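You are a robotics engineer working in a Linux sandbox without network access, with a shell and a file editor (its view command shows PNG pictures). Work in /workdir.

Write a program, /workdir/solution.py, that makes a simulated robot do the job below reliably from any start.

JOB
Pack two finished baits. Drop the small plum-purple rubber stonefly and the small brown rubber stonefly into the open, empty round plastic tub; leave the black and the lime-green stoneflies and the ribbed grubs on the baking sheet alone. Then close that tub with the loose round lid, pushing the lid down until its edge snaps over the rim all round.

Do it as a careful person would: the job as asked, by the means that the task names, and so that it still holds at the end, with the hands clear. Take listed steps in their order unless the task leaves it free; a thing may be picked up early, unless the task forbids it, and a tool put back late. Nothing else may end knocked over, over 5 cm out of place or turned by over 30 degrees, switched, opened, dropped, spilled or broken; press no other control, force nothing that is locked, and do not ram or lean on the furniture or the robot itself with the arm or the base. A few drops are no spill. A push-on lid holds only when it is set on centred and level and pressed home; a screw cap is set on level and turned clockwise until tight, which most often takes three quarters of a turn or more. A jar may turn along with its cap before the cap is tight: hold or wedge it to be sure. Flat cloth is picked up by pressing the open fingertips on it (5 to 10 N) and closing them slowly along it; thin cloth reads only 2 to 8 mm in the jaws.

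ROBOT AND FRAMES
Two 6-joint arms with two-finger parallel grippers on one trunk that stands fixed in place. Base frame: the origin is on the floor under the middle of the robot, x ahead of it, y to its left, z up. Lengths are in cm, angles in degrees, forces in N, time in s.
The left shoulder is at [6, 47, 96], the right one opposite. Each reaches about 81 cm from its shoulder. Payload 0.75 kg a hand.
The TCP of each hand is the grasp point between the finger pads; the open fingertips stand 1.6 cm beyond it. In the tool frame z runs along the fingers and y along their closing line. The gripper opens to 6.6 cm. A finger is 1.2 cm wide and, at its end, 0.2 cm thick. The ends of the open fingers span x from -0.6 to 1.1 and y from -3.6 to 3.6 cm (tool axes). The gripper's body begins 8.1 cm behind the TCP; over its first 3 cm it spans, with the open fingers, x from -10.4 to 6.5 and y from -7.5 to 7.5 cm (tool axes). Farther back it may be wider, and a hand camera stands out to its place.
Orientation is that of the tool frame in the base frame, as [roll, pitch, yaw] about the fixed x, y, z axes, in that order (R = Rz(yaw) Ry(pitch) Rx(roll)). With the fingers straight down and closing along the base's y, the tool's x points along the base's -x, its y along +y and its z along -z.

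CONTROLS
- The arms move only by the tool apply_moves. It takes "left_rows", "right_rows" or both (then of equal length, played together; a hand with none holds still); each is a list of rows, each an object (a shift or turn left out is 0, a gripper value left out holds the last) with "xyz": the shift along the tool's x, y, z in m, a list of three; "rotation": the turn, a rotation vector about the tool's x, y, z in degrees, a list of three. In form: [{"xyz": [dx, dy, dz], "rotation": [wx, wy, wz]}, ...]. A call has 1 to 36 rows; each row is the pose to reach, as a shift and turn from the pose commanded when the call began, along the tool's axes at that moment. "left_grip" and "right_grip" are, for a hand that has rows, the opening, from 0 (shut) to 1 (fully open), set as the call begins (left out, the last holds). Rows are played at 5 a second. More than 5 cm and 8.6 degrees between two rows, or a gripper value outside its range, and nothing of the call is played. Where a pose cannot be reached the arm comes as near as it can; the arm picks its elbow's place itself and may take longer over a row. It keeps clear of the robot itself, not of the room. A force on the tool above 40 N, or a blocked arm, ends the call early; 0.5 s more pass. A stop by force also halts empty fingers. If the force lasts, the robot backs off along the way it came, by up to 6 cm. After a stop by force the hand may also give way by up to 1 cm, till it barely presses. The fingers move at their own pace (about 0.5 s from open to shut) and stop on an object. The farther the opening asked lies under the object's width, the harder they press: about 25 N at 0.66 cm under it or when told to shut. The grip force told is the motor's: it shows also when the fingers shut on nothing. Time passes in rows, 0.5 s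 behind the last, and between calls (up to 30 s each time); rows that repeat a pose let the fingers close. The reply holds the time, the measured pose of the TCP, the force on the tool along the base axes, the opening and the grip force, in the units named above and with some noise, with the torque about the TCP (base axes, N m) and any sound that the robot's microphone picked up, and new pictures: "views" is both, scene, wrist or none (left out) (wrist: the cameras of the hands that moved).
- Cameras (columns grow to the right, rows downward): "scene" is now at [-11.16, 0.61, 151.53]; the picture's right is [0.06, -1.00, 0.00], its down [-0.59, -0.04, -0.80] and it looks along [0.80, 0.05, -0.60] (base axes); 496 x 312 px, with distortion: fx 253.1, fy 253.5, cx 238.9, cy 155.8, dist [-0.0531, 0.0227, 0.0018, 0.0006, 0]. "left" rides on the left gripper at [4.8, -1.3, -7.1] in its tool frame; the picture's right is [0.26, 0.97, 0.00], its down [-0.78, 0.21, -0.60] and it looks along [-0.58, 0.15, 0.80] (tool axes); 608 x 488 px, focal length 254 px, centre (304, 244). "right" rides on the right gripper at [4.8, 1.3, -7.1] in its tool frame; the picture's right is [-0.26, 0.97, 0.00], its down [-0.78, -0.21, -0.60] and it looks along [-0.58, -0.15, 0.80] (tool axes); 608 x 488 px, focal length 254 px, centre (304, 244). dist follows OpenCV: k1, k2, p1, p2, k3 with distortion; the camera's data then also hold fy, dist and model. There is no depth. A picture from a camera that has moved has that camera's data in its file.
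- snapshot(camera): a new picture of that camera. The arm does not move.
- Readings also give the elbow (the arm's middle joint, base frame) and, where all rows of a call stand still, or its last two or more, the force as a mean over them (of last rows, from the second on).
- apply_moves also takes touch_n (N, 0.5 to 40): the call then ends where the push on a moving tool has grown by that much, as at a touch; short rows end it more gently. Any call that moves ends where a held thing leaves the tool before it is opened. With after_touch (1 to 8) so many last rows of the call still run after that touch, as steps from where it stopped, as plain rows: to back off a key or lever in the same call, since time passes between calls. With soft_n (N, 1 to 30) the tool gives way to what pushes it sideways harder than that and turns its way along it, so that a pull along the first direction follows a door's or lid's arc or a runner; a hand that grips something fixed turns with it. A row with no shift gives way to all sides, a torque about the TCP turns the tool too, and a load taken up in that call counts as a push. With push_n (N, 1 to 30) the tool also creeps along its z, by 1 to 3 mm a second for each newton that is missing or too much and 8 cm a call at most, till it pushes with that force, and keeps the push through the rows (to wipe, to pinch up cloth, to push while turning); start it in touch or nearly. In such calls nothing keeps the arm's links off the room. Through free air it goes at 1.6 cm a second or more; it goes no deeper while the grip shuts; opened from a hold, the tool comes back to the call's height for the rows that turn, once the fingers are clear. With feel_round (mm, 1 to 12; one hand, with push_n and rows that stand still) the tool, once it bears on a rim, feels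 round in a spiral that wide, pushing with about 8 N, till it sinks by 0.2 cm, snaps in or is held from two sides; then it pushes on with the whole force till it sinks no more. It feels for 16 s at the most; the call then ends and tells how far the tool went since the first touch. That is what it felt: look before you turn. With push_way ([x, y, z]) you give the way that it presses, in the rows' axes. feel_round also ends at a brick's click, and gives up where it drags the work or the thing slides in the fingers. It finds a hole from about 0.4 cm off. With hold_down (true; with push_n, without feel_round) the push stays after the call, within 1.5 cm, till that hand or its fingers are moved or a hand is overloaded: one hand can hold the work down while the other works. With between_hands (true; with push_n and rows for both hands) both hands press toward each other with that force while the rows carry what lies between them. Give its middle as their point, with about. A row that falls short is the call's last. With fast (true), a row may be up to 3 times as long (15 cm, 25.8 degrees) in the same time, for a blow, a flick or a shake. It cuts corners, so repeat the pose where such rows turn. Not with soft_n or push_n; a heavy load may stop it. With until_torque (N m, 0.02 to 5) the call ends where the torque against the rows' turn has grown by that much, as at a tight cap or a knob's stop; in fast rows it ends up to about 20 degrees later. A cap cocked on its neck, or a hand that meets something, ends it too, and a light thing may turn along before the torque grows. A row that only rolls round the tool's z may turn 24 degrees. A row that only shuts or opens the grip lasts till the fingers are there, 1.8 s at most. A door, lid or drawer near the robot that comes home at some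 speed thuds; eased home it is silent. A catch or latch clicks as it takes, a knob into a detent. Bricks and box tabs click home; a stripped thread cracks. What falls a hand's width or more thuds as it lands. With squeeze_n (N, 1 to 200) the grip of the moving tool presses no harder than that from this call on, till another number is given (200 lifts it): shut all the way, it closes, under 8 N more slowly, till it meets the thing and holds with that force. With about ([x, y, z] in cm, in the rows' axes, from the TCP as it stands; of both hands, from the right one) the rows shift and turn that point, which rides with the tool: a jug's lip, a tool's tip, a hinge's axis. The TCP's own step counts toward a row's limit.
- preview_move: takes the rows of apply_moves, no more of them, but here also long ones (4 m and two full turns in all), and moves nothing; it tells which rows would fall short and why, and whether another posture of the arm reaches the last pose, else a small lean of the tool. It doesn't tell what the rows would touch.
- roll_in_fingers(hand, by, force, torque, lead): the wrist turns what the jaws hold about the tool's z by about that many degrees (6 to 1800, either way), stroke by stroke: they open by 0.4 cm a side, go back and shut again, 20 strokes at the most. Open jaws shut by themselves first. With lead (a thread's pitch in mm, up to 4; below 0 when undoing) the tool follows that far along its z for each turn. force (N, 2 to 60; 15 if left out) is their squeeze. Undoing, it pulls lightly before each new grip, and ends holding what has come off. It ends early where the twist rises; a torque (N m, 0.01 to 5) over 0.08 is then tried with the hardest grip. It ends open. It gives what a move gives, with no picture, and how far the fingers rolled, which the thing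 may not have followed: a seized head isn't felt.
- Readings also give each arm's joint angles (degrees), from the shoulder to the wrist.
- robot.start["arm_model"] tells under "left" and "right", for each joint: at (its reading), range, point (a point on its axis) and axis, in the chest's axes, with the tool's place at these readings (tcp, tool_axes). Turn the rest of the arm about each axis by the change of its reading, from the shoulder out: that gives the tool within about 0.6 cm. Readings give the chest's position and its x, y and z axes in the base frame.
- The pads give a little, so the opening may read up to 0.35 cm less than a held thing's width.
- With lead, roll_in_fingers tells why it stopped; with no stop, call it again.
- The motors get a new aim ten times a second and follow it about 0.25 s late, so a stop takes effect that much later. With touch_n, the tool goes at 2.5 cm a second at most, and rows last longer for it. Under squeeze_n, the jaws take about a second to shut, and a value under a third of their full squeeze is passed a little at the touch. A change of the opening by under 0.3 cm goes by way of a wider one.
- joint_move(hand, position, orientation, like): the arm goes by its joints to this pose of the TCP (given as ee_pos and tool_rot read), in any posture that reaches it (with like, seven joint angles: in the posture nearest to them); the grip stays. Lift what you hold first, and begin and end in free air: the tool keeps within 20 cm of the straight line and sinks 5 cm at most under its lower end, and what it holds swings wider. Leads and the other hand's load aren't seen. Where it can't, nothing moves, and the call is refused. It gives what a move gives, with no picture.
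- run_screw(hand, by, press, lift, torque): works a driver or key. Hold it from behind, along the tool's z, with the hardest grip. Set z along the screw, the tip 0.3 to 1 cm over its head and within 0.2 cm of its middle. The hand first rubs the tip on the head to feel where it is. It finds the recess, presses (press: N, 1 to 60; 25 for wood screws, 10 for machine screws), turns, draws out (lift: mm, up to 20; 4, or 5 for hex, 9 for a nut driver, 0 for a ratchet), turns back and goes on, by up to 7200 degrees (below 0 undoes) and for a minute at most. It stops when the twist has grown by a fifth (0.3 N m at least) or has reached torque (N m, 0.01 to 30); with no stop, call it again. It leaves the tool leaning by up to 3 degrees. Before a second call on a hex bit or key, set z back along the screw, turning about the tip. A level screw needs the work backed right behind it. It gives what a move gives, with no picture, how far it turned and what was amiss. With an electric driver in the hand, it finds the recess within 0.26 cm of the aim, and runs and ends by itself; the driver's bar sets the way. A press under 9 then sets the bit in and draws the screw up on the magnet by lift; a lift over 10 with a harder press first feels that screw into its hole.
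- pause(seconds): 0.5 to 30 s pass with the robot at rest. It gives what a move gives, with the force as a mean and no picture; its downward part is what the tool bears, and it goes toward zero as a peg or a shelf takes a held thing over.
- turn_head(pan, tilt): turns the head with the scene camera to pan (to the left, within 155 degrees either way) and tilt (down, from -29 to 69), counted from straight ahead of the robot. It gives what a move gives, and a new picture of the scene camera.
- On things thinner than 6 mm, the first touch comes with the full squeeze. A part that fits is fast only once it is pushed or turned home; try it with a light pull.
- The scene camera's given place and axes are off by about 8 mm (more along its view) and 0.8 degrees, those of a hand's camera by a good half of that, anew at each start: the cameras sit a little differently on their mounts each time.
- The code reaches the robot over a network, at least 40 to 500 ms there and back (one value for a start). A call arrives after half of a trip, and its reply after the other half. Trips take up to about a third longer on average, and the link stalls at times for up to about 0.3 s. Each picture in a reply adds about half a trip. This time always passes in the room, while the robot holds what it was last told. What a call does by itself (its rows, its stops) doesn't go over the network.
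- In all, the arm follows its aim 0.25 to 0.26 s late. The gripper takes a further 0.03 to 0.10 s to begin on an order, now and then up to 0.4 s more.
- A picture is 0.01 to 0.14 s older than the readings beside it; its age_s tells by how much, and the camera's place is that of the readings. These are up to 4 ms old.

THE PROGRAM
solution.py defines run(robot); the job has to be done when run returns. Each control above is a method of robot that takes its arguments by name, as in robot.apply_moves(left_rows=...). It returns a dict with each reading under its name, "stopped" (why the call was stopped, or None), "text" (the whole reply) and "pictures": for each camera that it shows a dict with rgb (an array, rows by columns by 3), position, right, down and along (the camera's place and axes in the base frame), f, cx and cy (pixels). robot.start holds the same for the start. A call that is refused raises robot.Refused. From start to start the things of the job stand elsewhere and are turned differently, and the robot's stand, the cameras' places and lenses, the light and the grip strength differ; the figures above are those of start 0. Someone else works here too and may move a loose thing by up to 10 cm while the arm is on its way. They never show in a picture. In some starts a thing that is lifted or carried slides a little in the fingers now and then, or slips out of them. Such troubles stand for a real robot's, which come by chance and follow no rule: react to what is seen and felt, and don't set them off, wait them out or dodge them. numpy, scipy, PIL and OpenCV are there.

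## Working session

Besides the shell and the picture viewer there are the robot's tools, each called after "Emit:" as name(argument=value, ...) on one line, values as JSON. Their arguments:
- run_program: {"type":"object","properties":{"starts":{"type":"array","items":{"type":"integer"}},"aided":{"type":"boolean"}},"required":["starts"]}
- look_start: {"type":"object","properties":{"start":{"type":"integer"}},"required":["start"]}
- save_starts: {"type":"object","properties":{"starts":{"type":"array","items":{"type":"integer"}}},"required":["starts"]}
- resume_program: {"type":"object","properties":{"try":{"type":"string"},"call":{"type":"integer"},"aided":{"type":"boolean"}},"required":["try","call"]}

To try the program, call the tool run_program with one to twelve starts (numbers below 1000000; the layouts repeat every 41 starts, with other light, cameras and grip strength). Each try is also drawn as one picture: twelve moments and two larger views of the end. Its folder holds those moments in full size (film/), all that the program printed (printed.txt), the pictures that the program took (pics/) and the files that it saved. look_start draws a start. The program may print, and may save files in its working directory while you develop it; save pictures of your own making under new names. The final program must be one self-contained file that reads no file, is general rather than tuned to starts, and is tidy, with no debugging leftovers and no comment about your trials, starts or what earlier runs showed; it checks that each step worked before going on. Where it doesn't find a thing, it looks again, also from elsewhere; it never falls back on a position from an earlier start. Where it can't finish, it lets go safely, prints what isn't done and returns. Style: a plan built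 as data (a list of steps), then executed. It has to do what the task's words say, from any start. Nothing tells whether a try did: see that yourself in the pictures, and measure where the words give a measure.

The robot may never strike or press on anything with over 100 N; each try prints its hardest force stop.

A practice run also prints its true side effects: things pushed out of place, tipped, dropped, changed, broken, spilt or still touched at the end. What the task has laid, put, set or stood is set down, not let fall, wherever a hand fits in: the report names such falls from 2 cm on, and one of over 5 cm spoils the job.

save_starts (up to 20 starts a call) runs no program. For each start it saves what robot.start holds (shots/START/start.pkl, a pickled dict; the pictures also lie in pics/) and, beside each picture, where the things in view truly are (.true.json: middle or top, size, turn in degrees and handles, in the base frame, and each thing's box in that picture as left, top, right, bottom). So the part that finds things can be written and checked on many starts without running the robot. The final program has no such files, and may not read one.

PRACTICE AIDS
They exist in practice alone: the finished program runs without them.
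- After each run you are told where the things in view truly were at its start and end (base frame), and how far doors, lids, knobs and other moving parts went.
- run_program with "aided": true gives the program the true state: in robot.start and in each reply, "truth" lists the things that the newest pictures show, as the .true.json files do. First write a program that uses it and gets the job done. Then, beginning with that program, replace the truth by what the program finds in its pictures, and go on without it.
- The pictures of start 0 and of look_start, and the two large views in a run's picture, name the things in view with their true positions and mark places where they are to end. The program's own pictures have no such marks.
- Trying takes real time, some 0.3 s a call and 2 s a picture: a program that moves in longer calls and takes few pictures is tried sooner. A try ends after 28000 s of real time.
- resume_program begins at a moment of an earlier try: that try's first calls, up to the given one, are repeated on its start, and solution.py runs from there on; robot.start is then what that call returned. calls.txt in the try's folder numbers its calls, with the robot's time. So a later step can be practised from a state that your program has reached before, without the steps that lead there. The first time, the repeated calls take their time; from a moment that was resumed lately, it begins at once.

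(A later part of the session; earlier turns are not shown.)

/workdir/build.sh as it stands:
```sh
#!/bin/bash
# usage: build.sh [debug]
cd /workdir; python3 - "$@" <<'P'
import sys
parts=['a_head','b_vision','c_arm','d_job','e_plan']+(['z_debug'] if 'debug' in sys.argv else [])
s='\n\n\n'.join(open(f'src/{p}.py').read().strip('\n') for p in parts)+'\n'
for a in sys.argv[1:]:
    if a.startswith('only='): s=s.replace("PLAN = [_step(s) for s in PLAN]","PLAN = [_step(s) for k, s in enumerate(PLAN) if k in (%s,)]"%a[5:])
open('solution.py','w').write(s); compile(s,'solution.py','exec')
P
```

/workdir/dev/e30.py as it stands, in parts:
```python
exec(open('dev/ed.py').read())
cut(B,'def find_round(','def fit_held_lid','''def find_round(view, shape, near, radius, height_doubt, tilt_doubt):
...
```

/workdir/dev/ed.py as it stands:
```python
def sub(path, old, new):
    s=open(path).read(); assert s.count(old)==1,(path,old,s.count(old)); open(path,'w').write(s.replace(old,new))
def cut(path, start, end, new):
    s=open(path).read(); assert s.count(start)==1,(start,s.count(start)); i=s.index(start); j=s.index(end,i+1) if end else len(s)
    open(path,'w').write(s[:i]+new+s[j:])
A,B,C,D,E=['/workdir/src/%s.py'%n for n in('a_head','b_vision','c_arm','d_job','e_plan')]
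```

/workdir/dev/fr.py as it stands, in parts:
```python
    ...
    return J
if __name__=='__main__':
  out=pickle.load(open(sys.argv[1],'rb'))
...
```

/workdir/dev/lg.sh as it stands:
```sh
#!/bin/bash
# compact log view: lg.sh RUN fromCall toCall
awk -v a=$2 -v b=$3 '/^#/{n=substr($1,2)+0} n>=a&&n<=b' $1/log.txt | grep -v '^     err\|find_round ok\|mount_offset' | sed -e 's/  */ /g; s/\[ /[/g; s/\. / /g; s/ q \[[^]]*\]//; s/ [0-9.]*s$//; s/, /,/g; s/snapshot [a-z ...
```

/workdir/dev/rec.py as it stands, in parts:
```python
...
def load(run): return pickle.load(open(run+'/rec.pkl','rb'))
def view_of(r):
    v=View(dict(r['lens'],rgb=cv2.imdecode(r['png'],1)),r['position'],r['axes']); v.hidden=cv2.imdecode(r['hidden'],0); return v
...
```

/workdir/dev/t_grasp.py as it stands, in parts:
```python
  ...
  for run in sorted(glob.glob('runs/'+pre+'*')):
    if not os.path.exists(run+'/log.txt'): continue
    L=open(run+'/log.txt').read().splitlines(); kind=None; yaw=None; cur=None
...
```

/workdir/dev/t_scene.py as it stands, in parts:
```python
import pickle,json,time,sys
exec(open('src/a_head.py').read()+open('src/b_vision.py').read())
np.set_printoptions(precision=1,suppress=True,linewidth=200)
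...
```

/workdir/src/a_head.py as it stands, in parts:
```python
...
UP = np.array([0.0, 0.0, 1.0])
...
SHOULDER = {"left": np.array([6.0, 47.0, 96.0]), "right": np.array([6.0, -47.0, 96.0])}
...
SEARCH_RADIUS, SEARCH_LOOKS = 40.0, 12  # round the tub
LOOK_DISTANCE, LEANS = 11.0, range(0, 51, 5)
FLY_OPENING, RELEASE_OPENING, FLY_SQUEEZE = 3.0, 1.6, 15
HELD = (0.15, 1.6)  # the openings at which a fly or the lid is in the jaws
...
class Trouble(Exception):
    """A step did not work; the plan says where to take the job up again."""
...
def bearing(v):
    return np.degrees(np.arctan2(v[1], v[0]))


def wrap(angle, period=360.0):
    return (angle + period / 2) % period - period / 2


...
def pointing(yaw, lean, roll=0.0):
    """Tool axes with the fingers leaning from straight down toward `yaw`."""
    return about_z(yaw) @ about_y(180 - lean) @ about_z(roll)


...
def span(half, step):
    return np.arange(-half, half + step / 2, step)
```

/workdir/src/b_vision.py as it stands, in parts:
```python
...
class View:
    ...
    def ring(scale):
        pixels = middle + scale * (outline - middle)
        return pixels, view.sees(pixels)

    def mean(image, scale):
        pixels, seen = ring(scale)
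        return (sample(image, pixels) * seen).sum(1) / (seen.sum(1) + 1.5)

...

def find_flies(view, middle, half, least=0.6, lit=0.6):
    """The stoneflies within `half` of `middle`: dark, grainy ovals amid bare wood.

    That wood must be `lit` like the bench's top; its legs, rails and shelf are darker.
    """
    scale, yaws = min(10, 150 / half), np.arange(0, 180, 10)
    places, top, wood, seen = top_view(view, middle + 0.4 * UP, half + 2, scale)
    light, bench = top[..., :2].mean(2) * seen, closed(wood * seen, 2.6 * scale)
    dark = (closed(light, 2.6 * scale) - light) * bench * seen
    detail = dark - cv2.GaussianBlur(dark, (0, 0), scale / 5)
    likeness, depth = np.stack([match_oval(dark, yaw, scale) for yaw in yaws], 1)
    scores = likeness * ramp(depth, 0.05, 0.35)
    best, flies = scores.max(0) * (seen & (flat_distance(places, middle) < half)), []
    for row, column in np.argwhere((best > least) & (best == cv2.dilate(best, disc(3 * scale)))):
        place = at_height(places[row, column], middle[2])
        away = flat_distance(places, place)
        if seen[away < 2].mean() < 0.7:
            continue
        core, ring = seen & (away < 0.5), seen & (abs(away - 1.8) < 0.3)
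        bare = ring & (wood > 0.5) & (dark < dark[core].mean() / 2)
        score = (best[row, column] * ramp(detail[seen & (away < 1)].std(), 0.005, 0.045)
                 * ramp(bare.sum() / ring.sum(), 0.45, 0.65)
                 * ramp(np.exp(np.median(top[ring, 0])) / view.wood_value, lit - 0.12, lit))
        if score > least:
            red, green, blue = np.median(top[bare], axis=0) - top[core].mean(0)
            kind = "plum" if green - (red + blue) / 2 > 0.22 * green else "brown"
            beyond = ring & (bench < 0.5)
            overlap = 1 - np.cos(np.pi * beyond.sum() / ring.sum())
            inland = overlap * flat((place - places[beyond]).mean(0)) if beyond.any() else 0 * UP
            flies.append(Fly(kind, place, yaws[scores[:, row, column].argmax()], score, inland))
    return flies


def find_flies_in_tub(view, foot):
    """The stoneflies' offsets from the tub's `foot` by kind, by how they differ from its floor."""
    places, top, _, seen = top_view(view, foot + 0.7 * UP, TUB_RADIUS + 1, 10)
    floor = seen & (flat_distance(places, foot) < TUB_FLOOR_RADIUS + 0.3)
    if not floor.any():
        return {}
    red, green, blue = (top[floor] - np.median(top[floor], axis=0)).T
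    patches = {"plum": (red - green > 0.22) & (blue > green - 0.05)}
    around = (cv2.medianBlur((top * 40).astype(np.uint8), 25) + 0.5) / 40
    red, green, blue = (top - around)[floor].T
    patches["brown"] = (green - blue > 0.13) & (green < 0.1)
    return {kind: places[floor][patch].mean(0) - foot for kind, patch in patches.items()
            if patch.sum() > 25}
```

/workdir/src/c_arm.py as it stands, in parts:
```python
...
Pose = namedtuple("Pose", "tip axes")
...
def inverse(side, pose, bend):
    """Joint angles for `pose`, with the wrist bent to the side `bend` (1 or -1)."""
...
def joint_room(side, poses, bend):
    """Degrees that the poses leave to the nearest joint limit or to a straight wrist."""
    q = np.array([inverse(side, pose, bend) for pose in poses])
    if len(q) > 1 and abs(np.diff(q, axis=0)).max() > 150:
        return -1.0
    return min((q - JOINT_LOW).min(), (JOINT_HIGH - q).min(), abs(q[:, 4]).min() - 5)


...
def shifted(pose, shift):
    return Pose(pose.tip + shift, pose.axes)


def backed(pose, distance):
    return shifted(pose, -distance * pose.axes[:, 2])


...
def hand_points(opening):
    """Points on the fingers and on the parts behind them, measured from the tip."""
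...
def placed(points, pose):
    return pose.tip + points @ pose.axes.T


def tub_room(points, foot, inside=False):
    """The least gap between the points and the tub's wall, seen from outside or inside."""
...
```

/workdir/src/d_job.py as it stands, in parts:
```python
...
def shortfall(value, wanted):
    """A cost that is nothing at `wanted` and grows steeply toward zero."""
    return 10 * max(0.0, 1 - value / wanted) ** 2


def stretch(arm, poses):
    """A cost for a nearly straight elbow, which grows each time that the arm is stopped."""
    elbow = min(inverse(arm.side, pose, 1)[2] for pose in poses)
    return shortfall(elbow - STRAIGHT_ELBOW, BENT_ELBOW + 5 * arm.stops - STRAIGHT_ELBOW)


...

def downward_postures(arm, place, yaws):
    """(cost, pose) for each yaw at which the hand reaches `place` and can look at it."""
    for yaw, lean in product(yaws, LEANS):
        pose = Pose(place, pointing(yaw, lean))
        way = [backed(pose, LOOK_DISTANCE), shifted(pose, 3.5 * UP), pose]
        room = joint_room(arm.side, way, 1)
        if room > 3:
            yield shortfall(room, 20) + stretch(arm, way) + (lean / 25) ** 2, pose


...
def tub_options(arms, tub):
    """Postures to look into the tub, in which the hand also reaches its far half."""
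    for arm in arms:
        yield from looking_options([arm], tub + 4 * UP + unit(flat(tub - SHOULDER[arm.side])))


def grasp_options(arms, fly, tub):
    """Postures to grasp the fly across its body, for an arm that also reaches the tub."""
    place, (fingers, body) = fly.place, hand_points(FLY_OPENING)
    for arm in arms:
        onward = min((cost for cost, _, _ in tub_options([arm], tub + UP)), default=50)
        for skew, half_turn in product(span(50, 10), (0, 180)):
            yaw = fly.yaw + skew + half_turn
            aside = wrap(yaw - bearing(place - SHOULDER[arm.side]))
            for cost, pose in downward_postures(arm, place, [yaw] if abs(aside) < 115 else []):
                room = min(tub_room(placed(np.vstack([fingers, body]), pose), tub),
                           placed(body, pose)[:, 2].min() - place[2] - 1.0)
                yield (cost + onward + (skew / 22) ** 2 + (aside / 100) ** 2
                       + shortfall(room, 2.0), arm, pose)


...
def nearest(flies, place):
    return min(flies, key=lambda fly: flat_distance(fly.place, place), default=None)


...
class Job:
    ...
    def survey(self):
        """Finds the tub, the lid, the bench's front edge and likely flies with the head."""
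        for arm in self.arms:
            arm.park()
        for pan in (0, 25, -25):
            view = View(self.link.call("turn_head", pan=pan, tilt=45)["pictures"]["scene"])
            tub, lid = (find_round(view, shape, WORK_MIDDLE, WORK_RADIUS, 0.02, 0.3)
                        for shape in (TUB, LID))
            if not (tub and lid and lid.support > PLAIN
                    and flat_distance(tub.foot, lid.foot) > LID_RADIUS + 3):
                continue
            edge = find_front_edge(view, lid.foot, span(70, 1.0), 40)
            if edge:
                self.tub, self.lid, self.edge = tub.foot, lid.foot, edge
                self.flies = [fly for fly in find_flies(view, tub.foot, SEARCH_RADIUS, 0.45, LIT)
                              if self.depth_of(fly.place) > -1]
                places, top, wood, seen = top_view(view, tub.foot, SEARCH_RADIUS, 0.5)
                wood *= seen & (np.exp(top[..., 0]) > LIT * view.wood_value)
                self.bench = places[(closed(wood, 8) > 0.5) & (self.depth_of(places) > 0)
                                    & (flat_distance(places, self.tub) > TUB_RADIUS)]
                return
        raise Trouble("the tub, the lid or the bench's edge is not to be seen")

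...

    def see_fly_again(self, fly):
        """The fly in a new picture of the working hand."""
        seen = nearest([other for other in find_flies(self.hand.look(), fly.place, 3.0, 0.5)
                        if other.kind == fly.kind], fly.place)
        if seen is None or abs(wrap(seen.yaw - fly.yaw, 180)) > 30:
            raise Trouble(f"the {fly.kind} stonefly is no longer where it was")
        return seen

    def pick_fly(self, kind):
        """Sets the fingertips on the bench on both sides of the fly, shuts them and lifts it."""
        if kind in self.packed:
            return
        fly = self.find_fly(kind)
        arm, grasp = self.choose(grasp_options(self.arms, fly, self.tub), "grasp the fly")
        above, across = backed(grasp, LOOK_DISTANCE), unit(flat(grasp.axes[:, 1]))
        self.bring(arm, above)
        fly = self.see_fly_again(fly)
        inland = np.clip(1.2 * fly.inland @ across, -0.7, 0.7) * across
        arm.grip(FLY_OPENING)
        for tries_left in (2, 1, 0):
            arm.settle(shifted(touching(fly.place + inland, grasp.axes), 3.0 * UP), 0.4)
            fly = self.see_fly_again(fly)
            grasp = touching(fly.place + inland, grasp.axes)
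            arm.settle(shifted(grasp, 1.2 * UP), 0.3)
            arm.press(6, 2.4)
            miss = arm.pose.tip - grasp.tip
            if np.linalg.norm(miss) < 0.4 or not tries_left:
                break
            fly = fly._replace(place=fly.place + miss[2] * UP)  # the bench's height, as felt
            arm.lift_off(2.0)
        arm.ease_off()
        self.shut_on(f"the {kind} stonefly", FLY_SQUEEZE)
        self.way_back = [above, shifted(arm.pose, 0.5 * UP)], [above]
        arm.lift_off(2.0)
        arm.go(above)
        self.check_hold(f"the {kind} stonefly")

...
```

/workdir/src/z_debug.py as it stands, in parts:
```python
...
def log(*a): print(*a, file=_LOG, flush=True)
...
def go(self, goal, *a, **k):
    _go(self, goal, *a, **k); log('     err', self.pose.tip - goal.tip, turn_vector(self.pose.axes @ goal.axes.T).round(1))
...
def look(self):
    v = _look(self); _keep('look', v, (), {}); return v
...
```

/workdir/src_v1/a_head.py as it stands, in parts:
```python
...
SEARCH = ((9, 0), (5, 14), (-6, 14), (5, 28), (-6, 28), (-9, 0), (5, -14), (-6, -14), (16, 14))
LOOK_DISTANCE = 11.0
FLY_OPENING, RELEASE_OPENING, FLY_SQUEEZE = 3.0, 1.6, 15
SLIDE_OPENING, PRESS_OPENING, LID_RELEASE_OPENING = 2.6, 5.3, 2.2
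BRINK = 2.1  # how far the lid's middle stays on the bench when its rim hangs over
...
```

```bash
cd /workdir; cat > dev/t_go.py <<'EOF'
import sys,glob,re; sys.path.insert(0,'dev'); from rec import *
from multiprocessing import Pool
class A:
    def __init__(s,side): s.side,s.stops,s.bend=side,0,1
arms=[A('left'),A('right')]
conf=set()
for run in sorted(glob.glob('runs/0[4-7]*')):
    if not os.path.exists(run+'/log.txt'): continue
    for l in open(run+'/log.txt'):
        if 'turn_head' in l:
            t=re.search(r'tub\[([^\]]*)\]',l)
            for m in re.finditer(r'(pl|br)\[([^\]]*)\] y(-?\d+)',l):
                p=eval(m[2])
                if t and abs(p[2]-94.3)<0.15: conf.add((round(p[0]),round(p[1]),*map(round,eval(t[1])[:2])))
conf=sorted(conf)
def postures(arm,place,yaws,leans):
    for yaw, lean in product(yaws, leans):
        pose = Pose(place, pointing(yaw, lean))
        way = [backed(pose, LOOK_DISTANCE), shifted(pose, 3.5 * UP), pose]
        room = joint_room(arm.side, way, 1)
        if room > 3:
            yield shortfall(room, 20) + stretch(arm, way) + (lean / 25) ** 2, pose, lean
def opts(place,fyaw,tub,leans,limit,sk):
    fingers, body = hand_points(FLY_OPENING)
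    for arm in arms:
        onward = min((cost for cost, _, _ in tub_options([arm], tub + UP)), default=50)
        for skew, half_turn in product(span(50, 10), (0, 180)):
            yaw = fyaw + skew + half_turn
            aside = wrap(yaw - bearing(place - SHOULDER[arm.side]))
            for cost, pose,lean in postures(arm, place, [yaw] if abs(aside) < limit else [],leans):
                room = min(tub_room(placed(np.vstack([fingers, body]), pose), tub), placed(body, pose)[:, 2].min() - place[2] - 1.0)
                yield (cost + onward + sk(skew) + (aside / 100) ** 2 + shortfall(room, 2.0), arm.side, skew,lean,round(aside),round(room,1),round(inverse(arm.side,pose,1)[2]))
V={'old':(LEANS,115,lambda s:(s/22)**2),'new':(range(-25,51,5),150,lambda s:(s/22)**2+(s/32)**4)}
def one(a):
    c,y=a; return [min(opts(np.array([c[0],c[1],94.]),y,np.array([c[2],c[3],94.]),*v),default=(99,'-',0,0,0,0,0)) for v in V.values()]
if __name__=='__main__':
    cases=[(c,y) for c in conf for y in range(0,180,30)]+[((52.5,13.5,41.6,12.4),y) for y in (20,30)]
    R=Pool().map(one,cases); print(len(conf),len(cases))
    for k,n in enumerate(V): print(n,'skew',sorted(Counter(int(abs(r[k][2])) for r in R).items()),'\n  lean',sorted(Counter(r[k][3] for r in R).items()),'\n  aside>115',sum(abs(r[k][4])>115 for r in R),'room<1',sum(r[k][5]<1 for r in R),'elbow<45',sum(r[k][6]<45 for r in R))
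    for c,r in zip(cases,R):
        if abs(r[0][2])>=40 or abs(r[1][2])>=40: print(c,*['| %.1f %s sk%d lean%d as%d room%.1f el%d'%x for x in r])
EOF
nproc; time python3 dev/t_go.py
```

```text
2
104 626
old skew [(0, 444), (10, 75), (20, 42), (30, 24), (40, 21), (50, 20)] 
  lean [(0, 297), (5, 43), (10, 57), (15, 52), (20, 57), (25, 36), (30, 31), (35, 44), (40, 9)] 
  aside>115 0 room<1 22 elbow<45 0
new skew [(0, 452), (10, 85), (20, 45), (30, 29), (40, 12), (50, 3)] 
  lean [(-15, 17), (-10, 2), (-5, 3), (0, 295), (5, 42), (10, 51), (15, 51), (20, 53), (25, 31), (30, 32), (35, 43), (40, 6)] 
  aside>115 16 room<1 29 elbow<45 0
((37, -7, 45, -8), 90) | 6.4 right sk-40 lean35 as-2 room1.6 el104 | 8.4 left sk20 lean35 as-10 room1.2 el70
((37, 1, 45, -8), 90) | 4.6 right sk-40 lean20 as-7 room2.0 el67 | 4.7 left sk10 lean15 as-24 room4.6 el64
((37, 10, 48, -10), 0) | 7.2 right sk40 lean35 as-21 room1.6 el55 | 8.1 right sk30 lean35 as-31 room1.6 el50
((40, 6, 46, 3), 60) | 9.2 left sk-40 lean35 as70 room1.1 el69 | 11.6 left sk-40 lean35 as70 room1.1 el69
((40, 7, 38, -2), 0) | 6.2 left sk-40 lean30 as10 room1.7 el94 | 7.1 left sk-30 lean35 as20 room1.3 el97
((41, -1, 48, -10), 90) | 7.1 right sk-40 lean30 as-3 room1.3 el79 | 9.5 right sk-40 lean30 as-3 room1.3 el79
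((41, -1, 48, -10), 120) | 9.9 right sk50 lean35 as-63 room1.6 el58 | 10.1 left sk0 lean20 as-6 room3.9 el58
((41, 4, 48, -10), 90) | 5.7 right sk-40 lean25 as-6 room2.3 el56 | 8.2 right sk-40 lean25 as-6 room2.3 el56
((41, 4, 48, -10), 150) | 7.6 right sk40 lean35 as-46 room1.6 el54 | 9.7 left sk0 lean15 as21 room4.6 el65
((42, 19, 40, 10), 0) | 5.0 left sk40 lean10 as-102 room1.8 el79 | 6.1 left sk-30 lean35 as8 room1.3 el115
((44, 5, 48, -10), 90) | 8.6 right sk-50 lean35 as-14 room1.6 el60 | 10.3 left sk10 lean20 as-32 room3.9 el65
((45, -5, 36, -4), 0) | 36.1 right sk40 lean15 as-7 room-1.5 el59 | 12.6 right sk10 lean-15 as143 room0.3 el57
((45, -5, 36, -4), 30) | 19.5 right sk50 lean30 as33 room-0.2 el74 | 13.3 right sk-20 lean-15 as143 room0.3 el57
((45, -5, 36, -4), 60) | 8.3 right sk40 lean35 as53 room1.1 el68 | 10.7 right sk40 lean35 as53 room1.1 el68
((45, -5, 36, -4), 150) | 7.2 right sk-40 lean35 as63 room1.6 el60 | 9.6 right sk-40 lean35 as63 room1.6 el60
((46, 6, 32, 14), 30) | 4.8 left sk-40 lean20 as36 room1.5 el61 | 6.8 left sk-30 lean20 as46 room1.1 el57
((47, -8, 36, -6), 0) | 12.8 right sk40 lean15 as-4 room0.1 el62 | 8.2 right sk10 lean-15 as146 room0.7 el61
((47, -8, 36, -6), 30) | 6.0 right sk40 lean25 as26 room1.3 el73 | 8.5 right sk40 lean25 as26 room1.3 el73
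((47, -8, 36, -6), 150) | 7.3 right sk-50 lean30 as56 room2.4 el64 | 9.9 right sk-40 lean35 as66 room1.6 el60
((47, 2, 41, 13), 120) | 11.5 right sk-40 lean35 as30 room1.6 el56 | 13.1 right sk-30 lean35 as40 room1.6 el48
((48, 14, 45, 6), 0) | 8.6 left sk-50 lean35 as-12 room1.6 el96 | 11.5 left sk-40 lean35 as-2 room0.9 el97
((48, 14, 45, 6), 30) | 6.7 left sk40 lean30 as-72 room2.4 el66 | 9.1 left sk40 lean30 as-72 room2.4 el66
((50, 0, 45, -8), 0) | 11.6 left sk-50 lean35 as-3 room1.5 el62 | 15.9 left sk-40 lean35 as7 room0.7 el62
((50, 0, 45, -8), 30) | 25.0 left sk-50 lean30 as27 room-0.0 el46 | 30.9 left sk-50 lean30 as27 room-0.0 el46
((50, 0, 45, -8), 60) | 11.3 left sk40 lean35 as-33 room1.6 el51 | 13.7 left sk40 lean35 as-33 room1.6 el51
((51, 8, 40, -2), 30) | 8.6 left sk-50 lean20 as21 room1.5 el55 | 11.7 left sk-40 lean20 as31 room1.1 el52
((52, 10, 42, 12), 0) | 41.1 left sk-50 lean25 as-11 room-1.7 el67 | 22.4 left sk0 lean-15 as-141 room0.7 el47
((52, 10, 42, 12), 30) | 12.7 left sk50 lean40 as-61 room0.8 el57 | 18.6 left sk50 lean40 as-61 room0.8 el57
((52, 10, 42, 12), 120) | 10.8 left sk-40 lean40 as-61 room0.8 el57 | 12.8 left sk-30 lean30 as-51 room0.2 el57
((52, 10, 42, 12), 150) | 19.6 left sk-50 lean40 as-41 room-0.1 el74 | 25.0 left sk30 lean-15 as-141 room0.7 el47
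((52, 12, 42, 12), 0) | 24.7 left sk-50 lean15 as-13 room-0.6 el56 | 11.0 left sk0 lean-15 as-143 room0.7 el54
((52, 12, 42, 12), 30) | 9.8 left sk50 lean35 as-63 room1.4 el58 | 13.6 left sk-30 lean-15 as-143 room0.7 el54
((52, 12, 42, 12), 120) | 7.9 left sk-40 lean35 as-63 room1.4 el58 | 9.6 left sk-30 lean40 as-53 room0.8 el70
((52, 12, 42, 12), 150) | 14.6 left sk-50 lean25 as-43 room0.2 el62 | 13.6 left sk30 lean-15 as-143 room0.7 el54
((52, 13, 42, 12), 30) | 8.9 left sk50 lean35 as-64 room1.6 el60 | 11.9 left sk-30 lean-15 as-144 room0.7 el57
((52, 13, 42, 12), 150) | 13.9 left sk-50 lean40 as-44 room0.5 el78 | 11.9 left sk30 lean-15 as-144 room0.7 el57
((52, 14, 42, 12), 30) | 8.7 left sk50 lean35 as-64 room1.6 el61 | 10.8 left sk-30 lean-15 as-144 room0.7 el60
((52, 14, 42, 12), 150) | 10.4 left sk-40 lean20 as-34 room0.5 el64 | 10.8 left sk30 lean-15 as-144 room0.7 el60
((53, 9, 42, 12), 30) | 14.5 left sk50 lean40 as-61 room0.8 el50 | 20.5 left sk50 lean40 as-61 room0.8 el50
((52.5, 13.5, 41.6, 12.4), 20) | 26.5 left sk50 lean40 as-74 room0.8 el50 | 10.3 left sk-20 lean-15 as-144 room0.7 el57
((52.5, 13.5, 41.6, 12.4), 30) | 9.2 left sk50 lean35 as-64 room1.6 el58 | 12.0 left sk-30 lean-15 as-144 room0.7 el57
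real	1m1.893s
user	2m1.683s
sys	0m0.048s
```

```bash
cd /workdir; cp -r src src_v18; cat > dev/e49.py <<'EOF'
exec(open('dev/ed.py').read())
sub(A,'''LOOK_DISTANCE, LEANS = 11.0, range(0, 51, 5)
''','''LOOK_DISTANCE = 11.0
LEANS, GRASP_LEANS = range(0, 51, 5), range(-15, 51, 5)  # of the fingers, away from the camera
''')
sub(D,'''def downward_postures(arm, place, yaws):''','''def downward_postures(arm, place, yaws, leans=LEANS):''')
sub(D,'''    for yaw, lean in product(yaws, LEANS):
        pose = Pose(place, pointing(yaw, lean))''','''    for yaw, lean in product(yaws, leans):
        pose = Pose(place, pointing(yaw, lean))''')
sub(D,'''            for cost, pose in downward_postures(arm, place, [yaw] if abs(aside) < 115 else []):
''','''            if abs(aside) > 150:
                continue
            for cost, pose in downward_postures(arm, place, [yaw], GRASP_LEANS):
''')
sub(D,'''(skew / 22) ** 2 + (aside / 100) ** 2
''','''(skew / 22) ** 2 + (skew / 32) ** 4 + (aside / 100) ** 2
''')
EOF
python3 dev/e49.py && ./build.sh && python3 dev/lint.py && ./build.sh debug
```

```text
1509 lines
```

Emit:
run_program(starts=[255,132,296,337,94,182,130,299], aided=true)

```text
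start 255: the program ran to its end; ended at 302 s after 156 calls; force stops 0; side effects: none; picture: runs/078_start255/film.png
truly, at the start (base frame, cm): plum stonefly middle [52.5, 13.5, 94.3], turned -157.0 degrees; bait tub middle [41.6, 12.4, 97.0], turned 7.0 degrees; brown stonefly middle [32.0, 19.1, 94.3], turned 58.0 degrees; tool drawer middle [48.6, -37.4, 83.5], slid to 0.0 (shut 0.0, open 30.0); jug cap middle [66.9, 12.0, 101.2], turned -90.0 degrees; tub lid middle [47.0, -10.0, 94.6], turned -90.0 degrees; hook drawer middle [48.6, 5.4, 83.5], slid to 0.0 (shut 0.0, open 30.0); tub lid middle [67.9, 9.7, 99.9], turned -90.0 degrees
truly, at the end (base frame, cm): bait tub middle [36.7, 7.4, 97.0], turned 5.0 degrees; tool drawer middle [48.6, -37.4, 83.5], slid to 0.0 (shut 0.0, open 30.0); tub lid middle [36.7, 7.4, 99.6], turned -89.0 degrees
truly, parts that move: tool drawer slides from 0 (shut) to 300 (open) mm: 0 at the start, 0 to 0 on the way, 0 at the end; hook drawer slides from 0 (shut) to 300 (open) mm: 0 at the start, 0 to 0 on the way, 0 at the end
pick up the brown stonefly: the left arm was stopped: stopped in row 3 (left hand): the held thing left the tool; the commanded pose is now the measured one
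done

start 132: the program ran to its end; ended at 256 s after 115 calls; force stops 0; side effects: none; picture: runs/078_start132/film.png
truly, at the start (base frame, cm): plum stonefly middle [52.5, 13.5, 94.3], turned -157.0 degrees; bait tub middle [41.6, 12.4, 97.0], turned 7.0 degrees; brown stonefly middle [32.0, 19.1, 94.3], turned 58.0 degrees; tool drawer middle [48.6, -37.4, 83.5], slid to 0.0 (shut 0.0, open 30.0); tub lid middle [47.0, -10.0, 94.6], turned -90.0 degrees; jug cap middle [66.9, 12.0, 101.2], turned -90.0 degrees; hook drawer middle [48.6, 5.4, 83.5], slid to 0.0 (shut 0.0, open 30.0); tub lid middle [67.9, 9.7, 99.9], turned -90.0 degrees
truly, at the end (base frame, cm): plum stonefly middle [52.5, 13.5, 94.3], turned -157.0 degrees; bait tub middle [41.6, 12.4, 97.0], turned 7.0 degrees; brown stonefly middle [32.0, 19.1, 94.3], turned 58.0 degrees; tool drawer middle [48.6, -37.4, 83.5], slid to 0.0 (shut 0.0, open 30.0)
truly, parts that move: tool drawer slides from 0 (shut) to 300 (open) mm: 0 at the start, 0 to 0 on the way, 0 at the end; hook drawer slides from 0 (shut) to 300 (open) mm: 0 at the start, 0 to 0 on the way, 0 at the end
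pick up the plum stonefly: the plum stonefly is no longer where it was
pick up the plum stonefly: the plum stonefly is no longer where it was
pick up the plum stonefly: the plum stonefly is no longer where it was
pick up the plum stonefly: the plum stonefly is no longer where it was
pick up the plum stonefly: the plum stonefly is no longer where it was
pick up the plum stonefly: the plum stonefly is no longer where it was
not done: pick up the plum stonefly, drop the plum stonefly, pick up the brown stonefly, drop the brown stonefly, slide the lid near the edge, slide the lid over the edge, pinch the lid, hook the lid on the tub, let the lid down, look at the lid, level the lid, keep the tub in its place, press the lid home

start 296: the program ran to its end; ended at 331 s after 169 calls; force stops 0; side effects: none; picture: runs/078_start296/film.png
truly, at the start (base frame, cm): plum stonefly middle [52.5, 13.5, 94.3], turned -157.0 degrees; bait tub middle [41.6, 12.4, 97.0], turned 7.0 degrees; brown stonefly middle [32.0, 19.1, 94.3], turned 58.0 degrees; tool drawer middle [48.6, -37.4, 83.5], slid to 0.0 (shut 0.0, open 30.0); jug cap middle [66.9, 12.0, 101.2], turned -90.0 degrees; hook drawer middle [48.6, 5.4, 83.5], slid to 0.0 (shut 0.0, open 30.0)
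truly, at the end (base frame, cm): bait tub middle [40.3, 13.1, 97.0], turned 7.0 degrees; tub lid middle [40.3, 13.1, 99.6], turned -82.0 degrees; tool drawer middle [48.6, -37.4, 83.5], slid to 0.0 (shut 0.0, open 30.0)
truly, parts that move: tool drawer slides from 0 (shut) to 300 (open) mm: 0 at the start, 0 to 0 on the way, 0 at the end; hook drawer slides from 0 (shut) to 300 (open) mm: 0 at the start, 0 to 0 on the way, 0 at the end
pick up the plum stonefly: the plum stonefly is no longer where it was
pick up the plum stonefly: the plum stonefly is no longer where it was
done

start 337: the program ran to its end; ended at 293 s after 147 calls; force stops 0; side effects: none; picture: runs/078_start337/film.png
truly, at the start (base frame, cm): plum stonefly middle [52.5, 13.5, 94.3], turned -157.0 degrees; bait tub middle [41.6, 12.4, 97.0], turned 7.0 degrees; brown stonefly middle [32.0, 19.1, 94.3], turned 58.0 degrees; tool drawer middle [48.6, -37.4, 83.5], slid to 0.0 (shut 0.0, open 30.0); jug cap middle [66.9, 12.0, 101.2], turned -90.0 degrees; tub lid middle [47.0, -10.0, 94.6], turned -90.0 degrees; hook drawer middle [48.6, 5.4, 83.5], slid to 0.0 (shut 0.0, open 30.0)
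truly, at the end (base frame, cm): bait tub middle [37.5, 5.4, 97.0], turned 13.0 degrees; tool drawer middle [48.6, -37.4, 83.5], slid to 0.0 (shut 0.0, open 30.0)
truly, parts that move: tool drawer slides from 0 (shut) to 300 (open) mm: 0 at the start, 0 to 0 on the way, 0 at the end; hook drawer slides from 0 (shut) to 300 (open) mm: 0 at the start, 0 to 0 on the way, 0 at the end
pick up the plum stonefly: the plum stonefly is no longer where it was
done

start 94: the program ran to its end; ended at 278 s after 131 calls; force stops 0; side effects: none; picture: runs/078_start94/film.png
truly, at the start (base frame, cm): plum stonefly middle [42.1, 19.2, 94.3], turned 173.0 degrees; bait tub middle [40.0, 10.3, 97.0], turned -87.0 degrees; brown stonefly middle [41.4, 30.1, 94.3], turned -106.0 degrees; tub lid middle [42.0, -5.0, 94.6], turned -90.0 degrees; jug cap middle [61.9, 17.0, 101.2], turned -90.0 degrees; tool drawer middle [43.6, -32.4, 83.5], slid to 0.0 (shut 0.0, open 30.0); tub lid middle [62.9, 14.7, 99.9], turned -90.0 degrees; hook drawer middle [43.6, 10.4, 83.5], slid to 0.0 (shut 0.0, open 30.0); plastisol puck middle [62.9, 14.7, 96.7], turned -90.0 degrees; bait tub middle [62.9, 14.7, 97.4], turned -90.0 degrees; chartreuse bottle cap middle [56.0, -82.0, 108.0], turned -90.0 degrees
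truly, at the end (base frame, cm): bait tub middle [39.4, 9.5, 97.0], turned -81.0 degrees; tool drawer middle [43.6, -32.4, 83.5], slid to 0.0 (shut 0.0, open 30.0); tub lid middle [39.4, 9.5, 99.6], turned -74.0 degrees; chartreuse bottle cap middle [56.0, -82.0, 108.0], turned -90.0 degrees
truly, parts that move: tool drawer slides from 0 (shut) to 300 (open) mm: 0 at the start, 0 to 0 on the way, 0 at the end; hook drawer slides from 0 (shut) to 300 (open) mm: 0 at the start, 0 to 0 on the way, 0 at the end
done

start 182: the program ran to its end; ended at 276 s after 138 calls; force stops 0; side effects: none; picture: runs/078_start182/film.png
truly, at the start (base frame, cm): plum stonefly middle [40.5, 6.9, 94.3], turned 12.0 degrees; bait tub middle [38.0, -2.4, 97.0], turned 41.0 degrees; brown stonefly middle [52.7, 14.8, 94.3], turned 41.0 degrees; tub lid middle [47.0, -20.0, 94.6], turned -90.0 degrees; hook drawer middle [48.6, -4.6, 83.5], slid to 0.0 (shut 0.0, open 30.0)
truly, at the end (base frame, cm): plum stonefly middle [38.5, -4.3, 94.7], turned -51.0 degrees; bait tub middle [37.6, -2.5, 97.0], turned 41.0 degrees; brown stonefly middle [38.2, -2.4, 94.7], turned -47.0 degrees; tool drawer middle [48.6, -47.4, 83.5], slid to 0.0 (shut 0.0, open 30.0)
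truly, parts that move: hook drawer slides from 0 (shut) to 300 (open) mm: 0 at the start, 0 to 0 on the way, 0 at the end; tool drawer slides from 0 (shut) to 300 (open) mm: 0 at the start, 0 to 0 on the way, 0 at the end
done

start 130: the program ran to its end; ended at 268 s after 133 calls; force stops 0; side effects: none; picture: runs/078_start130/film.png
truly, at the start (base frame, cm): plum stonefly middle [44.5, 4.1, 94.3], turned -81.0 degrees; bait tub middle [45.3, -7.5, 97.0], turned -44.0 degrees; brown stonefly middle [49.1, 8.0, 94.3], turned 47.0 degrees; tub lid middle [52.0, -25.0, 94.6], turned -90.0 degrees; hook drawer middle [53.6, -9.6, 83.5], slid to 0.0 (shut 0.0, open 30.0)
truly, at the end (base frame, cm): plum stonefly middle [44.2, -8.3, 94.7], turned -53.0 degrees; bait tub middle [44.1, -7.7, 97.0], turned -44.0 degrees; brown stonefly middle [44.6, -7.3, 94.7], turned -54.0 degrees; tool drawer middle [53.6, -52.4, 83.5], slid to 0.0 (shut 0.0, open 30.0)
truly, parts that move: hook drawer slides from 0 (shut) to 300 (open) mm: 0 at the start, 0 to 0 on the way, 0 at the end; tool drawer slides from 0 (shut) to 300 (open) mm: 0 at the start, 0 to 0 on the way, 0 at the end
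done

start 299: the program ran to its end; ended at 238 s after 134 calls; force stops 0; side effects: none; picture: runs/078_start299/film.png
truly, at the start (base frame, cm): plum stonefly middle [42.1, 19.2, 94.3], turned 173.0 degrees; bait tub middle [40.0, 10.3, 97.0], turned -87.0 degrees; brown stonefly middle [41.4, 30.1, 94.3], turned -106.0 degrees; tool drawer middle [43.6, -32.4, 83.5], slid to 0.0 (shut 0.0, open 30.0); jug cap middle [61.9, 17.0, 101.2], turned -90.0 degrees; tub lid middle [42.0, -5.0, 94.6], turned -90.0 degrees; tub lid middle [62.9, 14.7, 99.9], turned -90.0 degrees; hook drawer middle [43.6, 10.4, 83.5], slid to 0.0 (shut 0.0, open 30.0); plastisol puck middle [62.9, 14.7, 96.7], turned -90.0 degrees; bait tub middle [62.9, 14.7, 97.4], turned -90.0 degrees; chartreuse bottle cap middle [56.0, -82.0, 108.0], turned -90.0 degrees
truly, at the end (base frame, cm): bait tub middle [39.1, 10.6, 97.0], turned -84.0 degrees; tool drawer middle [43.6, -32.4, 83.5], slid to 0.0 (shut 0.0, open 30.0); tub lid middle [39.1, 10.6, 99.6], turned -75.0 degrees; chartreuse bottle cap middle [56.0, -82.0, 108.0], turned -90.0 degrees
truly, parts that move: tool drawer slides from 0 (shut) to 300 (open) mm: 0 at the start, 0 to 0 on the way, 0 at the end; hook drawer slides from 0 (shut) to 300 (open) mm: 0 at the start, 0 to 0 on the way, 0 at the end
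done
```

```bash
cd /workdir; python3 dev/t_grasp.py 078; W=150 dev/lg.sh runs/078_start132 8 62 | grep -v " fit \|find_front\|in_tub" | sed -e 's/ tub\[.*//' | head -70; for s in 255 337; do echo $s; grep -o "^#[0-9]* .*tub\[[^]]*\]" runs/078_start$s/log.txt | sed -e 's/ .*tub/ tub/' | uniq -f1 | tr '\n' ' '; done
```

```text
skew 0 10 | lean -40..-3 {} | lean -3..17 {'lost': 1, 'ok': 4} | lean 17..32 {} | lean 32..60 {}
skew 10 20 | lean -40..-3 {} | lean -3..17 {} | lean 17..32 {'ok': 3} | lean 32..60 {}
skew 20 30 | lean -40..-3 {'ok': 2} | lean -3..17 {} | lean 17..32 {'ok': 1} | lean 32..60 {'ok': 2}
skew 30 40 | lean -40..-3 {} | lean -3..17 {'ok': 1} | lean 17..32 {'ok': 1} | lean 32..60 {}
skew 40 50 | lean -40..-3 {} | lean -3..17 {} | lean 17..32 {} | lean 32..60 {}
skew 50 90 | lean -40..-3 {} | lean -3..17 {} | lean 17..32 {} | lean 32..60 {}
078_start130 45 lean 31 skew 37 ok 0.67 side -1
078_start255 21 lean -17 skew 23 ok 0.64 side 2
078_start296 55 lean -16 skew 23 ok 0.68 side 1
#8 l r8 tip [31.99 20.35 105.16] op 6.61
#9 S pl[52.5,13.5,94.3] y-157
 ff [brown [32.5 19.8] y60 s0.87]
#10 l r11 tip [42.66 6.06 104.33] op 6.61
#11 S pl[52.5,13.5,94.3] y-157
 ff [plum [51.6 14.3] y30 s0.84]
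#12 l r24 tip [48.79 13.83 104.77] op 6.61
#13 S pl[52.5,13.5,94.3] y-157
 ff [plum [52.2 13.7] y30 s0.78]
#14 l r2 left 0.45 tip [48.8 13.87 104.81] op 3.01
#15 l r7 tip [52.39 13.75 97.09] op 3.01
#16 S pl[52.5,13.5,94.3] y-157
 ff []
!! TROUBLE the plum stonefly is no longer where it was
#17 l r6 tip [51.1 13.74 101.58] op 3.01
#18 l jm tip [51.08 13.74 101.28] op 3.01
#19 l r6 tip [44.87 19.04 110.11] op 3.01
== find the things
#20 l r32 tip [29.84 46.99 116.08] op 3.01
#21 turn_head None pl[52.5,13.5,94.3] y-157
 ff [brown [28.3 -14.2] y160 s0.61,brown [32 20.4] y50 s0.88]
== look into the tub
#22 l r18 tip [40.72 14.09 107.78] op 3.01
#23 l r2 left 1.0 tip [40.68 13.98 107.77] op 6.59
#24 S pl[52.5,13.5,94.3] y-157
== pick up the plum stonefly
#25 l r8 tip [31.92 20.46 105.1 ] op 6.59
#26 S pl[52.5,13.5,94.3] y-157
 ff [brown [32.5 19.8] y60 s0.88]
#27 l r11 tip [40.85 4.08 104.4 ] op 6.59
#28 S pl[52.5,13.5,94.3] y-157
 ff []
#29 l r10 tip [48.75 18.83 104.85] op 6.59
#30 S pl[52.5,13.5,94.3] y-157
 ff [plum [52.2 13.9] y20 s0.84]
#31 l r28 tip [49.44 13.94 104.4 ] op 6.59
#32 S pl[52.5,13.5,94.3] y-157
 ff [plum [52.2 13.6] y30 s0.78]
#33 l r2 left 0.45 tip [49.4 13.9 104.39] op 2.99
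#34 l r7 tip [52.48 13.62 97.05] op 2.99
#35 S pl[52.5,13.5,94.3] y-157
 ff [plum [51.6 13.1] y80 s0.52]
!! TROUBLE the plum stonefly is no longer where it was
#36 l r6 tip [51.04 13.69 100.55] op 2.99
#37 l jm tip [51.04 13.68 100.24] op 2.99
#38 l r6 tip [44.87 18.84 109.85] op 2.99
== find the things
#39 l r33 tip [29.83 47.01 116.04] op 2.99
#40 turn_head None pl[52.5,13.5,94.3] y-157
 ff [brown [28.3 -14.2] y160 s0.61,brown [31.7 20.2] y50 s0.86]
== look into the tub
#41 l r18 tip [40.68 14.05 107.79] op 2.99
#42 l r2 left 1.0 tip [40.71 14 107.78] op 6.61
#43 S pl[52.5,13.5,94.3] y-157
== pick up the plum stonefly
#44 l r8 tip [31.72 20.2 105.06] op 6.61
#45 S pl[52.5,13.5,94.3] y-157
 ff [brown [32.5 19.9] y60 s0.85]
#46 l r15 tip [29.99 47.01 115.93] op 6.61
#47 r r23 tip [38.93 -1.73 104.37] op 6.62
#48 S pl[52.5,13.5,94.3] y-157
 ff []
#49 r r23 tip [29.96 -46.94 116.13] op 6.62
#50 l r17 tip [47.51 20.36 104.71] op 6.61
#51 S pl[52.5,13.5,94.3] y-157
 ff [plum [52.4 14.2] y20 s0.84]
#52 l r27 tip [49.83 13.52 104.79] op 6.61
#53 S pl[52.5,13.5,94.3] y-157
 ff [plum [52.1 13.5] y30 s0.77]
#54 l r2 left 0.45 tip [49.82 13.5 104.8 ] op 2.97
255
#5 tub[41.6, 12.4, 97.0] #11 tub[37.8, 7.0, 97.0] #132 tub[37.6, 7.1, 97.0] #143 tub[36.8, 7.3, 97.0] 337
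#5 tub[41.6, 12.4, 97.0] #11 tub[38.9, 5.1, 97.0] #74 tub[38.8, 5.0, 97.0] #123 tub[38.5, 5.1, 97.0] #134 tub[37.6, 5.3, 97.0] 
```

```bash
cd /workdir; W=150 dev/lg.sh runs/078_start255 7 11 | grep "^#"; python3 dev/rec.py runs/078_start132 3 0.9 13 16 35; grep -B4 "TROUBLE" runs/078_start132/log.txt runs/078_start296/log.txt runs/078_start337/log.txt | grep "snapshot\|find_flies" | sed -e 's/  */ /g; s/ tub\[.*//' | cut -c1-170
```

```text
#7 S pl[52.5,13.5,94.3] y-157 tub[41.6,12.4,97.0] t0 br[32.0,19.1,94.3] y58 lid[47.0,-10.0,94.6] t0
#8 l r8 tip [31.81 18.51 105.09] op 6.62
#9 S pl[52.5,13.5,94.3] y-157 tub[41.6,12.4,97.0] t0 br[32.0,19.1,94.3] y58 lid[47.0,-10.0,94.6] t0
#10 l r10 tip [47.44 20.85 104.74] op 6.62
#11 S pl[52.5,13.5,94.3] y-157 tub[37.8,7.0,97.0] t0 br[32.0,19.1,94.3] y58 lid[47.0,-10.0,94.6] t0
runs/078_start132/log.txt-#16 snapshot left pl[52.5, 13.5, 94.3] y-157
runs/078_start132/log.txt- find_flies [] 0.1s
runs/078_start132/log.txt-#35 snapshot left pl[52.5, 13.5, 94.3] y-157
runs/078_start132/log.txt- find_flies ['plum [51.6 13.1] y80 s0.52'] 0.1s
runs/078_start132/log.txt-#56 snapshot left pl[52.5, 13.5, 94.3] y-157
runs/078_start132/log.txt- find_flies [] 0.1s
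runs/078_start132/log.txt-#73 snapshot left pl[52.5, 13.5, 94.3] y-157
runs/078_start132/log.txt- find_flies [] 0.1s
runs/078_start132/log.txt-#92 snapshot left pl[52.5, 13.5, 94.3] y-157
runs/078_start132/log.txt- find_flies [] 0.1s
runs/078_start132/log.txt-#111 snapshot left pl[52.5, 13.5, 94.3] y-157
runs/078_start132/log.txt- find_flies [] 0.1s
runs/078_start296/log.txt-#16 snapshot left pl[52.5, 13.5, 94.3] y-157
runs/078_start296/log.txt- find_flies [] 0.1s
runs/078_start296/log.txt-#35 snapshot left
runs/078_start296/log.txt- find_flies [] 0.1s
runs/078_start337/log.txt-#16 snapshot left pl[52.5, 13.5, 94.3] y-157
runs/078_start337/log.txt- find_flies [] 0.1s
```

View /workdir/dev/a.png

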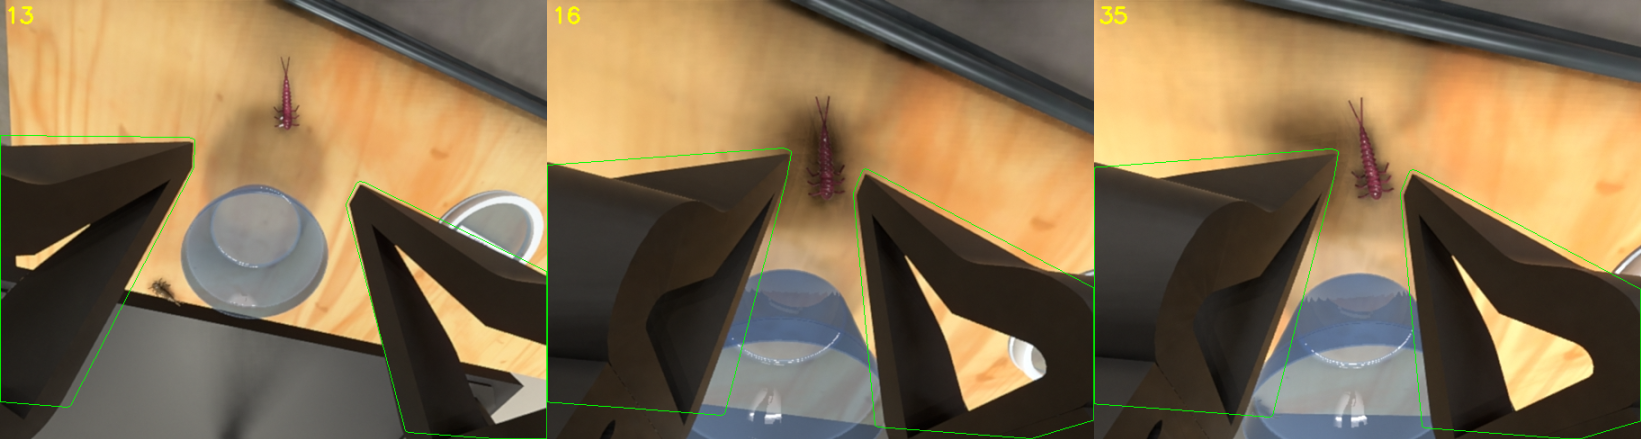

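```bash
cd /workdir; cat > dev/t_x.py <<'EOF'
import sys; sys.path.insert(0,'dev'); from rec import *
import inspect,re
src=open('src/b_vision.py').read(); f=src[src.index('def find_flies('):src.index('def find_flies_in_tub')]
f=f.replace("        if seen[away < 2].mean() < 0.7:\n            continue\n","").replace("        if score > least:\n","        print('   ',place[:2],'oval %.2f yaw %d seen %.2f detail %.3f bare %.2f lit %.2f'%(best[row,column],yaws[scores[:,row,column].argmax()],seen[away<2].mean(),detail[seen&(away<1)].std(),bare.sum()/ring.sum(),np.exp(np.median(top[ring,0]))/view.wood_value))\n        if score > least:\n")
exec(f)
for run,ns in(('runs/078_start132',(16,35,56,73,92,111)),('runs/078_start296',(16,35,51)),('runs/078_start337',(16,)),('runs/078_start255',(16,17))):
    done=set()
    for r in load(run):
        if r['n'] in ns and r['n'] not in done:
            done.add(r['n']); print(run,r['n']); find_flies(view_of(r),np.array([52.2,13.7,94.]),3.0,0.3)
EOF
python3 dev/t_x.py
```

```text
runs/078_start132 16
    [52.7 13.8] oval 0.72 yaw 20 seen 0.96 detail 0.053 bare 0.82 lit 0.47
runs/078_start132 35
    [51.6 13.1] oval 0.52 yaw 80 seen 0.95 detail 0.065 bare 0.93 lit 0.67
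runs/078_start132 56
    [52.5 13.7] oval 0.67 yaw 10 seen 0.92 detail 0.062 bare 0.85 lit 0.48
runs/078_start132 73
    [52.6 13.7] oval 0.69 yaw 20 seen 0.94 detail 0.058 bare 0.80 lit 0.48
runs/078_start132 92
    [52.5 13.7] oval 0.73 yaw 20 seen 0.96 detail 0.052 bare 0.85 lit 0.48
runs/078_start132 111
    [52.5 13.7] oval 0.71 yaw 20 seen 0.94 detail 0.055 bare 0.82 lit 0.47
runs/078_start296 16
    [52.1 13.5] oval 0.56 yaw 20 seen 0.93 detail 0.071 bare 0.84 lit 0.51
runs/078_start296 35
runs/078_start296 51
runs/078_start337 16
    [52.7 13.8] oval 0.68 yaw 20 seen 0.96 detail 0.066 bare 0.80 lit 0.46
runs/078_start255 16
    [52.3 13.5] oval 0.71 yaw 20 seen 0.90 detail 0.075 bare 0.83 lit 0.66
    [53.2 16.5] oval 0.45 yaw 90 seen 0.83 detail 0.023 bare 0.73 lit 0.64
```

```bash
cd /workdir; cat > dev/e50.py <<'EOF'
exec(open('dev/ed.py').read())
cut(D,'    def see_fly_again(self, fly):','    def pick_fly(self, kind):','''    def see_fly_again(self, fly, retreat):
        """The fly in a new picture; the hand's shadow may blur it, and then the hand moves."""
        for distance in (0.0, retreat):
            if distance:
                self.hand.go(backed(self.hand.pose, distance))
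            flies = find_flies(self.hand.look(), fly.place, 3.0, least=0.5, lit=0.0)
            seen = nearest([other for other in flies if other.kind == fly.kind], fly.place)
            if seen and abs(wrap(seen.yaw - fly.yaw, 180)) <= 30:
                return seen
        raise Trouble(f"the {fly.kind} stonefly is no longer where it was")

''')
sub(D,'''        fly = self.see_fly_again(fly)
        inland''','''        fly = self.see_fly_again(fly, -2.5)
        inland''')
sub(D,'''            fly = self.see_fly_again(fly)
''','''            fly = self.see_fly_again(fly, 2.5)
''')
EOF
cat dev/ed.py; python3 dev/e50.py && ./build.sh && python3 dev/lint.py && ./build.sh debug; grep -n -A14 "def see_fly_again" src/d_job.py; grep -n "find_flies" src/z_debug.py
```

```text
def sub(path, old, new):
    s=open(path).read(); assert s.count(old)==1,(path,old,s.count(old)); open(path,'w').write(s.replace(old,new))
def cut(path, start, end, new):
    s=open(path).read(); assert s.count(start)==1,(start,s.count(start)); i=s.index(start); j=s.index(end,i+1) if end else len(s)
    open(path,'w').write(s[:i]+new+s[j:])
A,B,C,D,E=['/workdir/src/%s.py'%n for n in('a_head','b_vision','c_arm','d_job','e_plan')]
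1512 lines
327:    def see_fly_again(self, fly, retreat):
328-        """The fly in a new picture; the hand's shadow may blur it, and then the hand moves."""
329-        for distance in (0.0, retreat):
330-            if distance:
331-                self.hand.go(backed(self.hand.pose, distance))
332-            flies = find_flies(self.hand.look(), fly.place, 3.0, least=0.5, lit=0.0)
333-            seen = nearest([other for other in flies if other.kind == fly.kind], fly.place)
334-            if seen and abs(wrap(seen.yaw - fly.yaw, 180)) <= 30:
335-                return seen
336-        raise Trouble(f"the {fly.kind} stonefly is no longer where it was")
337-
338-    def pick_fly(self, kind):
339-        """Sets the fingertips on the bench on both sides of the fly, shuts them and lifts it."""
340-        if kind in self.packed:
341-            return
62:_wrap('find_flies', lambda r: ['%s %s y%.0f s%.2f' % (f.kind, f.place[:2].round(1), f.yaw, f.score) for f in r if f.place[0] > 28])
63:_wrap('find_flies_in_tub', lambda r: {k: str(p.round(1)) for k, p in r.items()})
```

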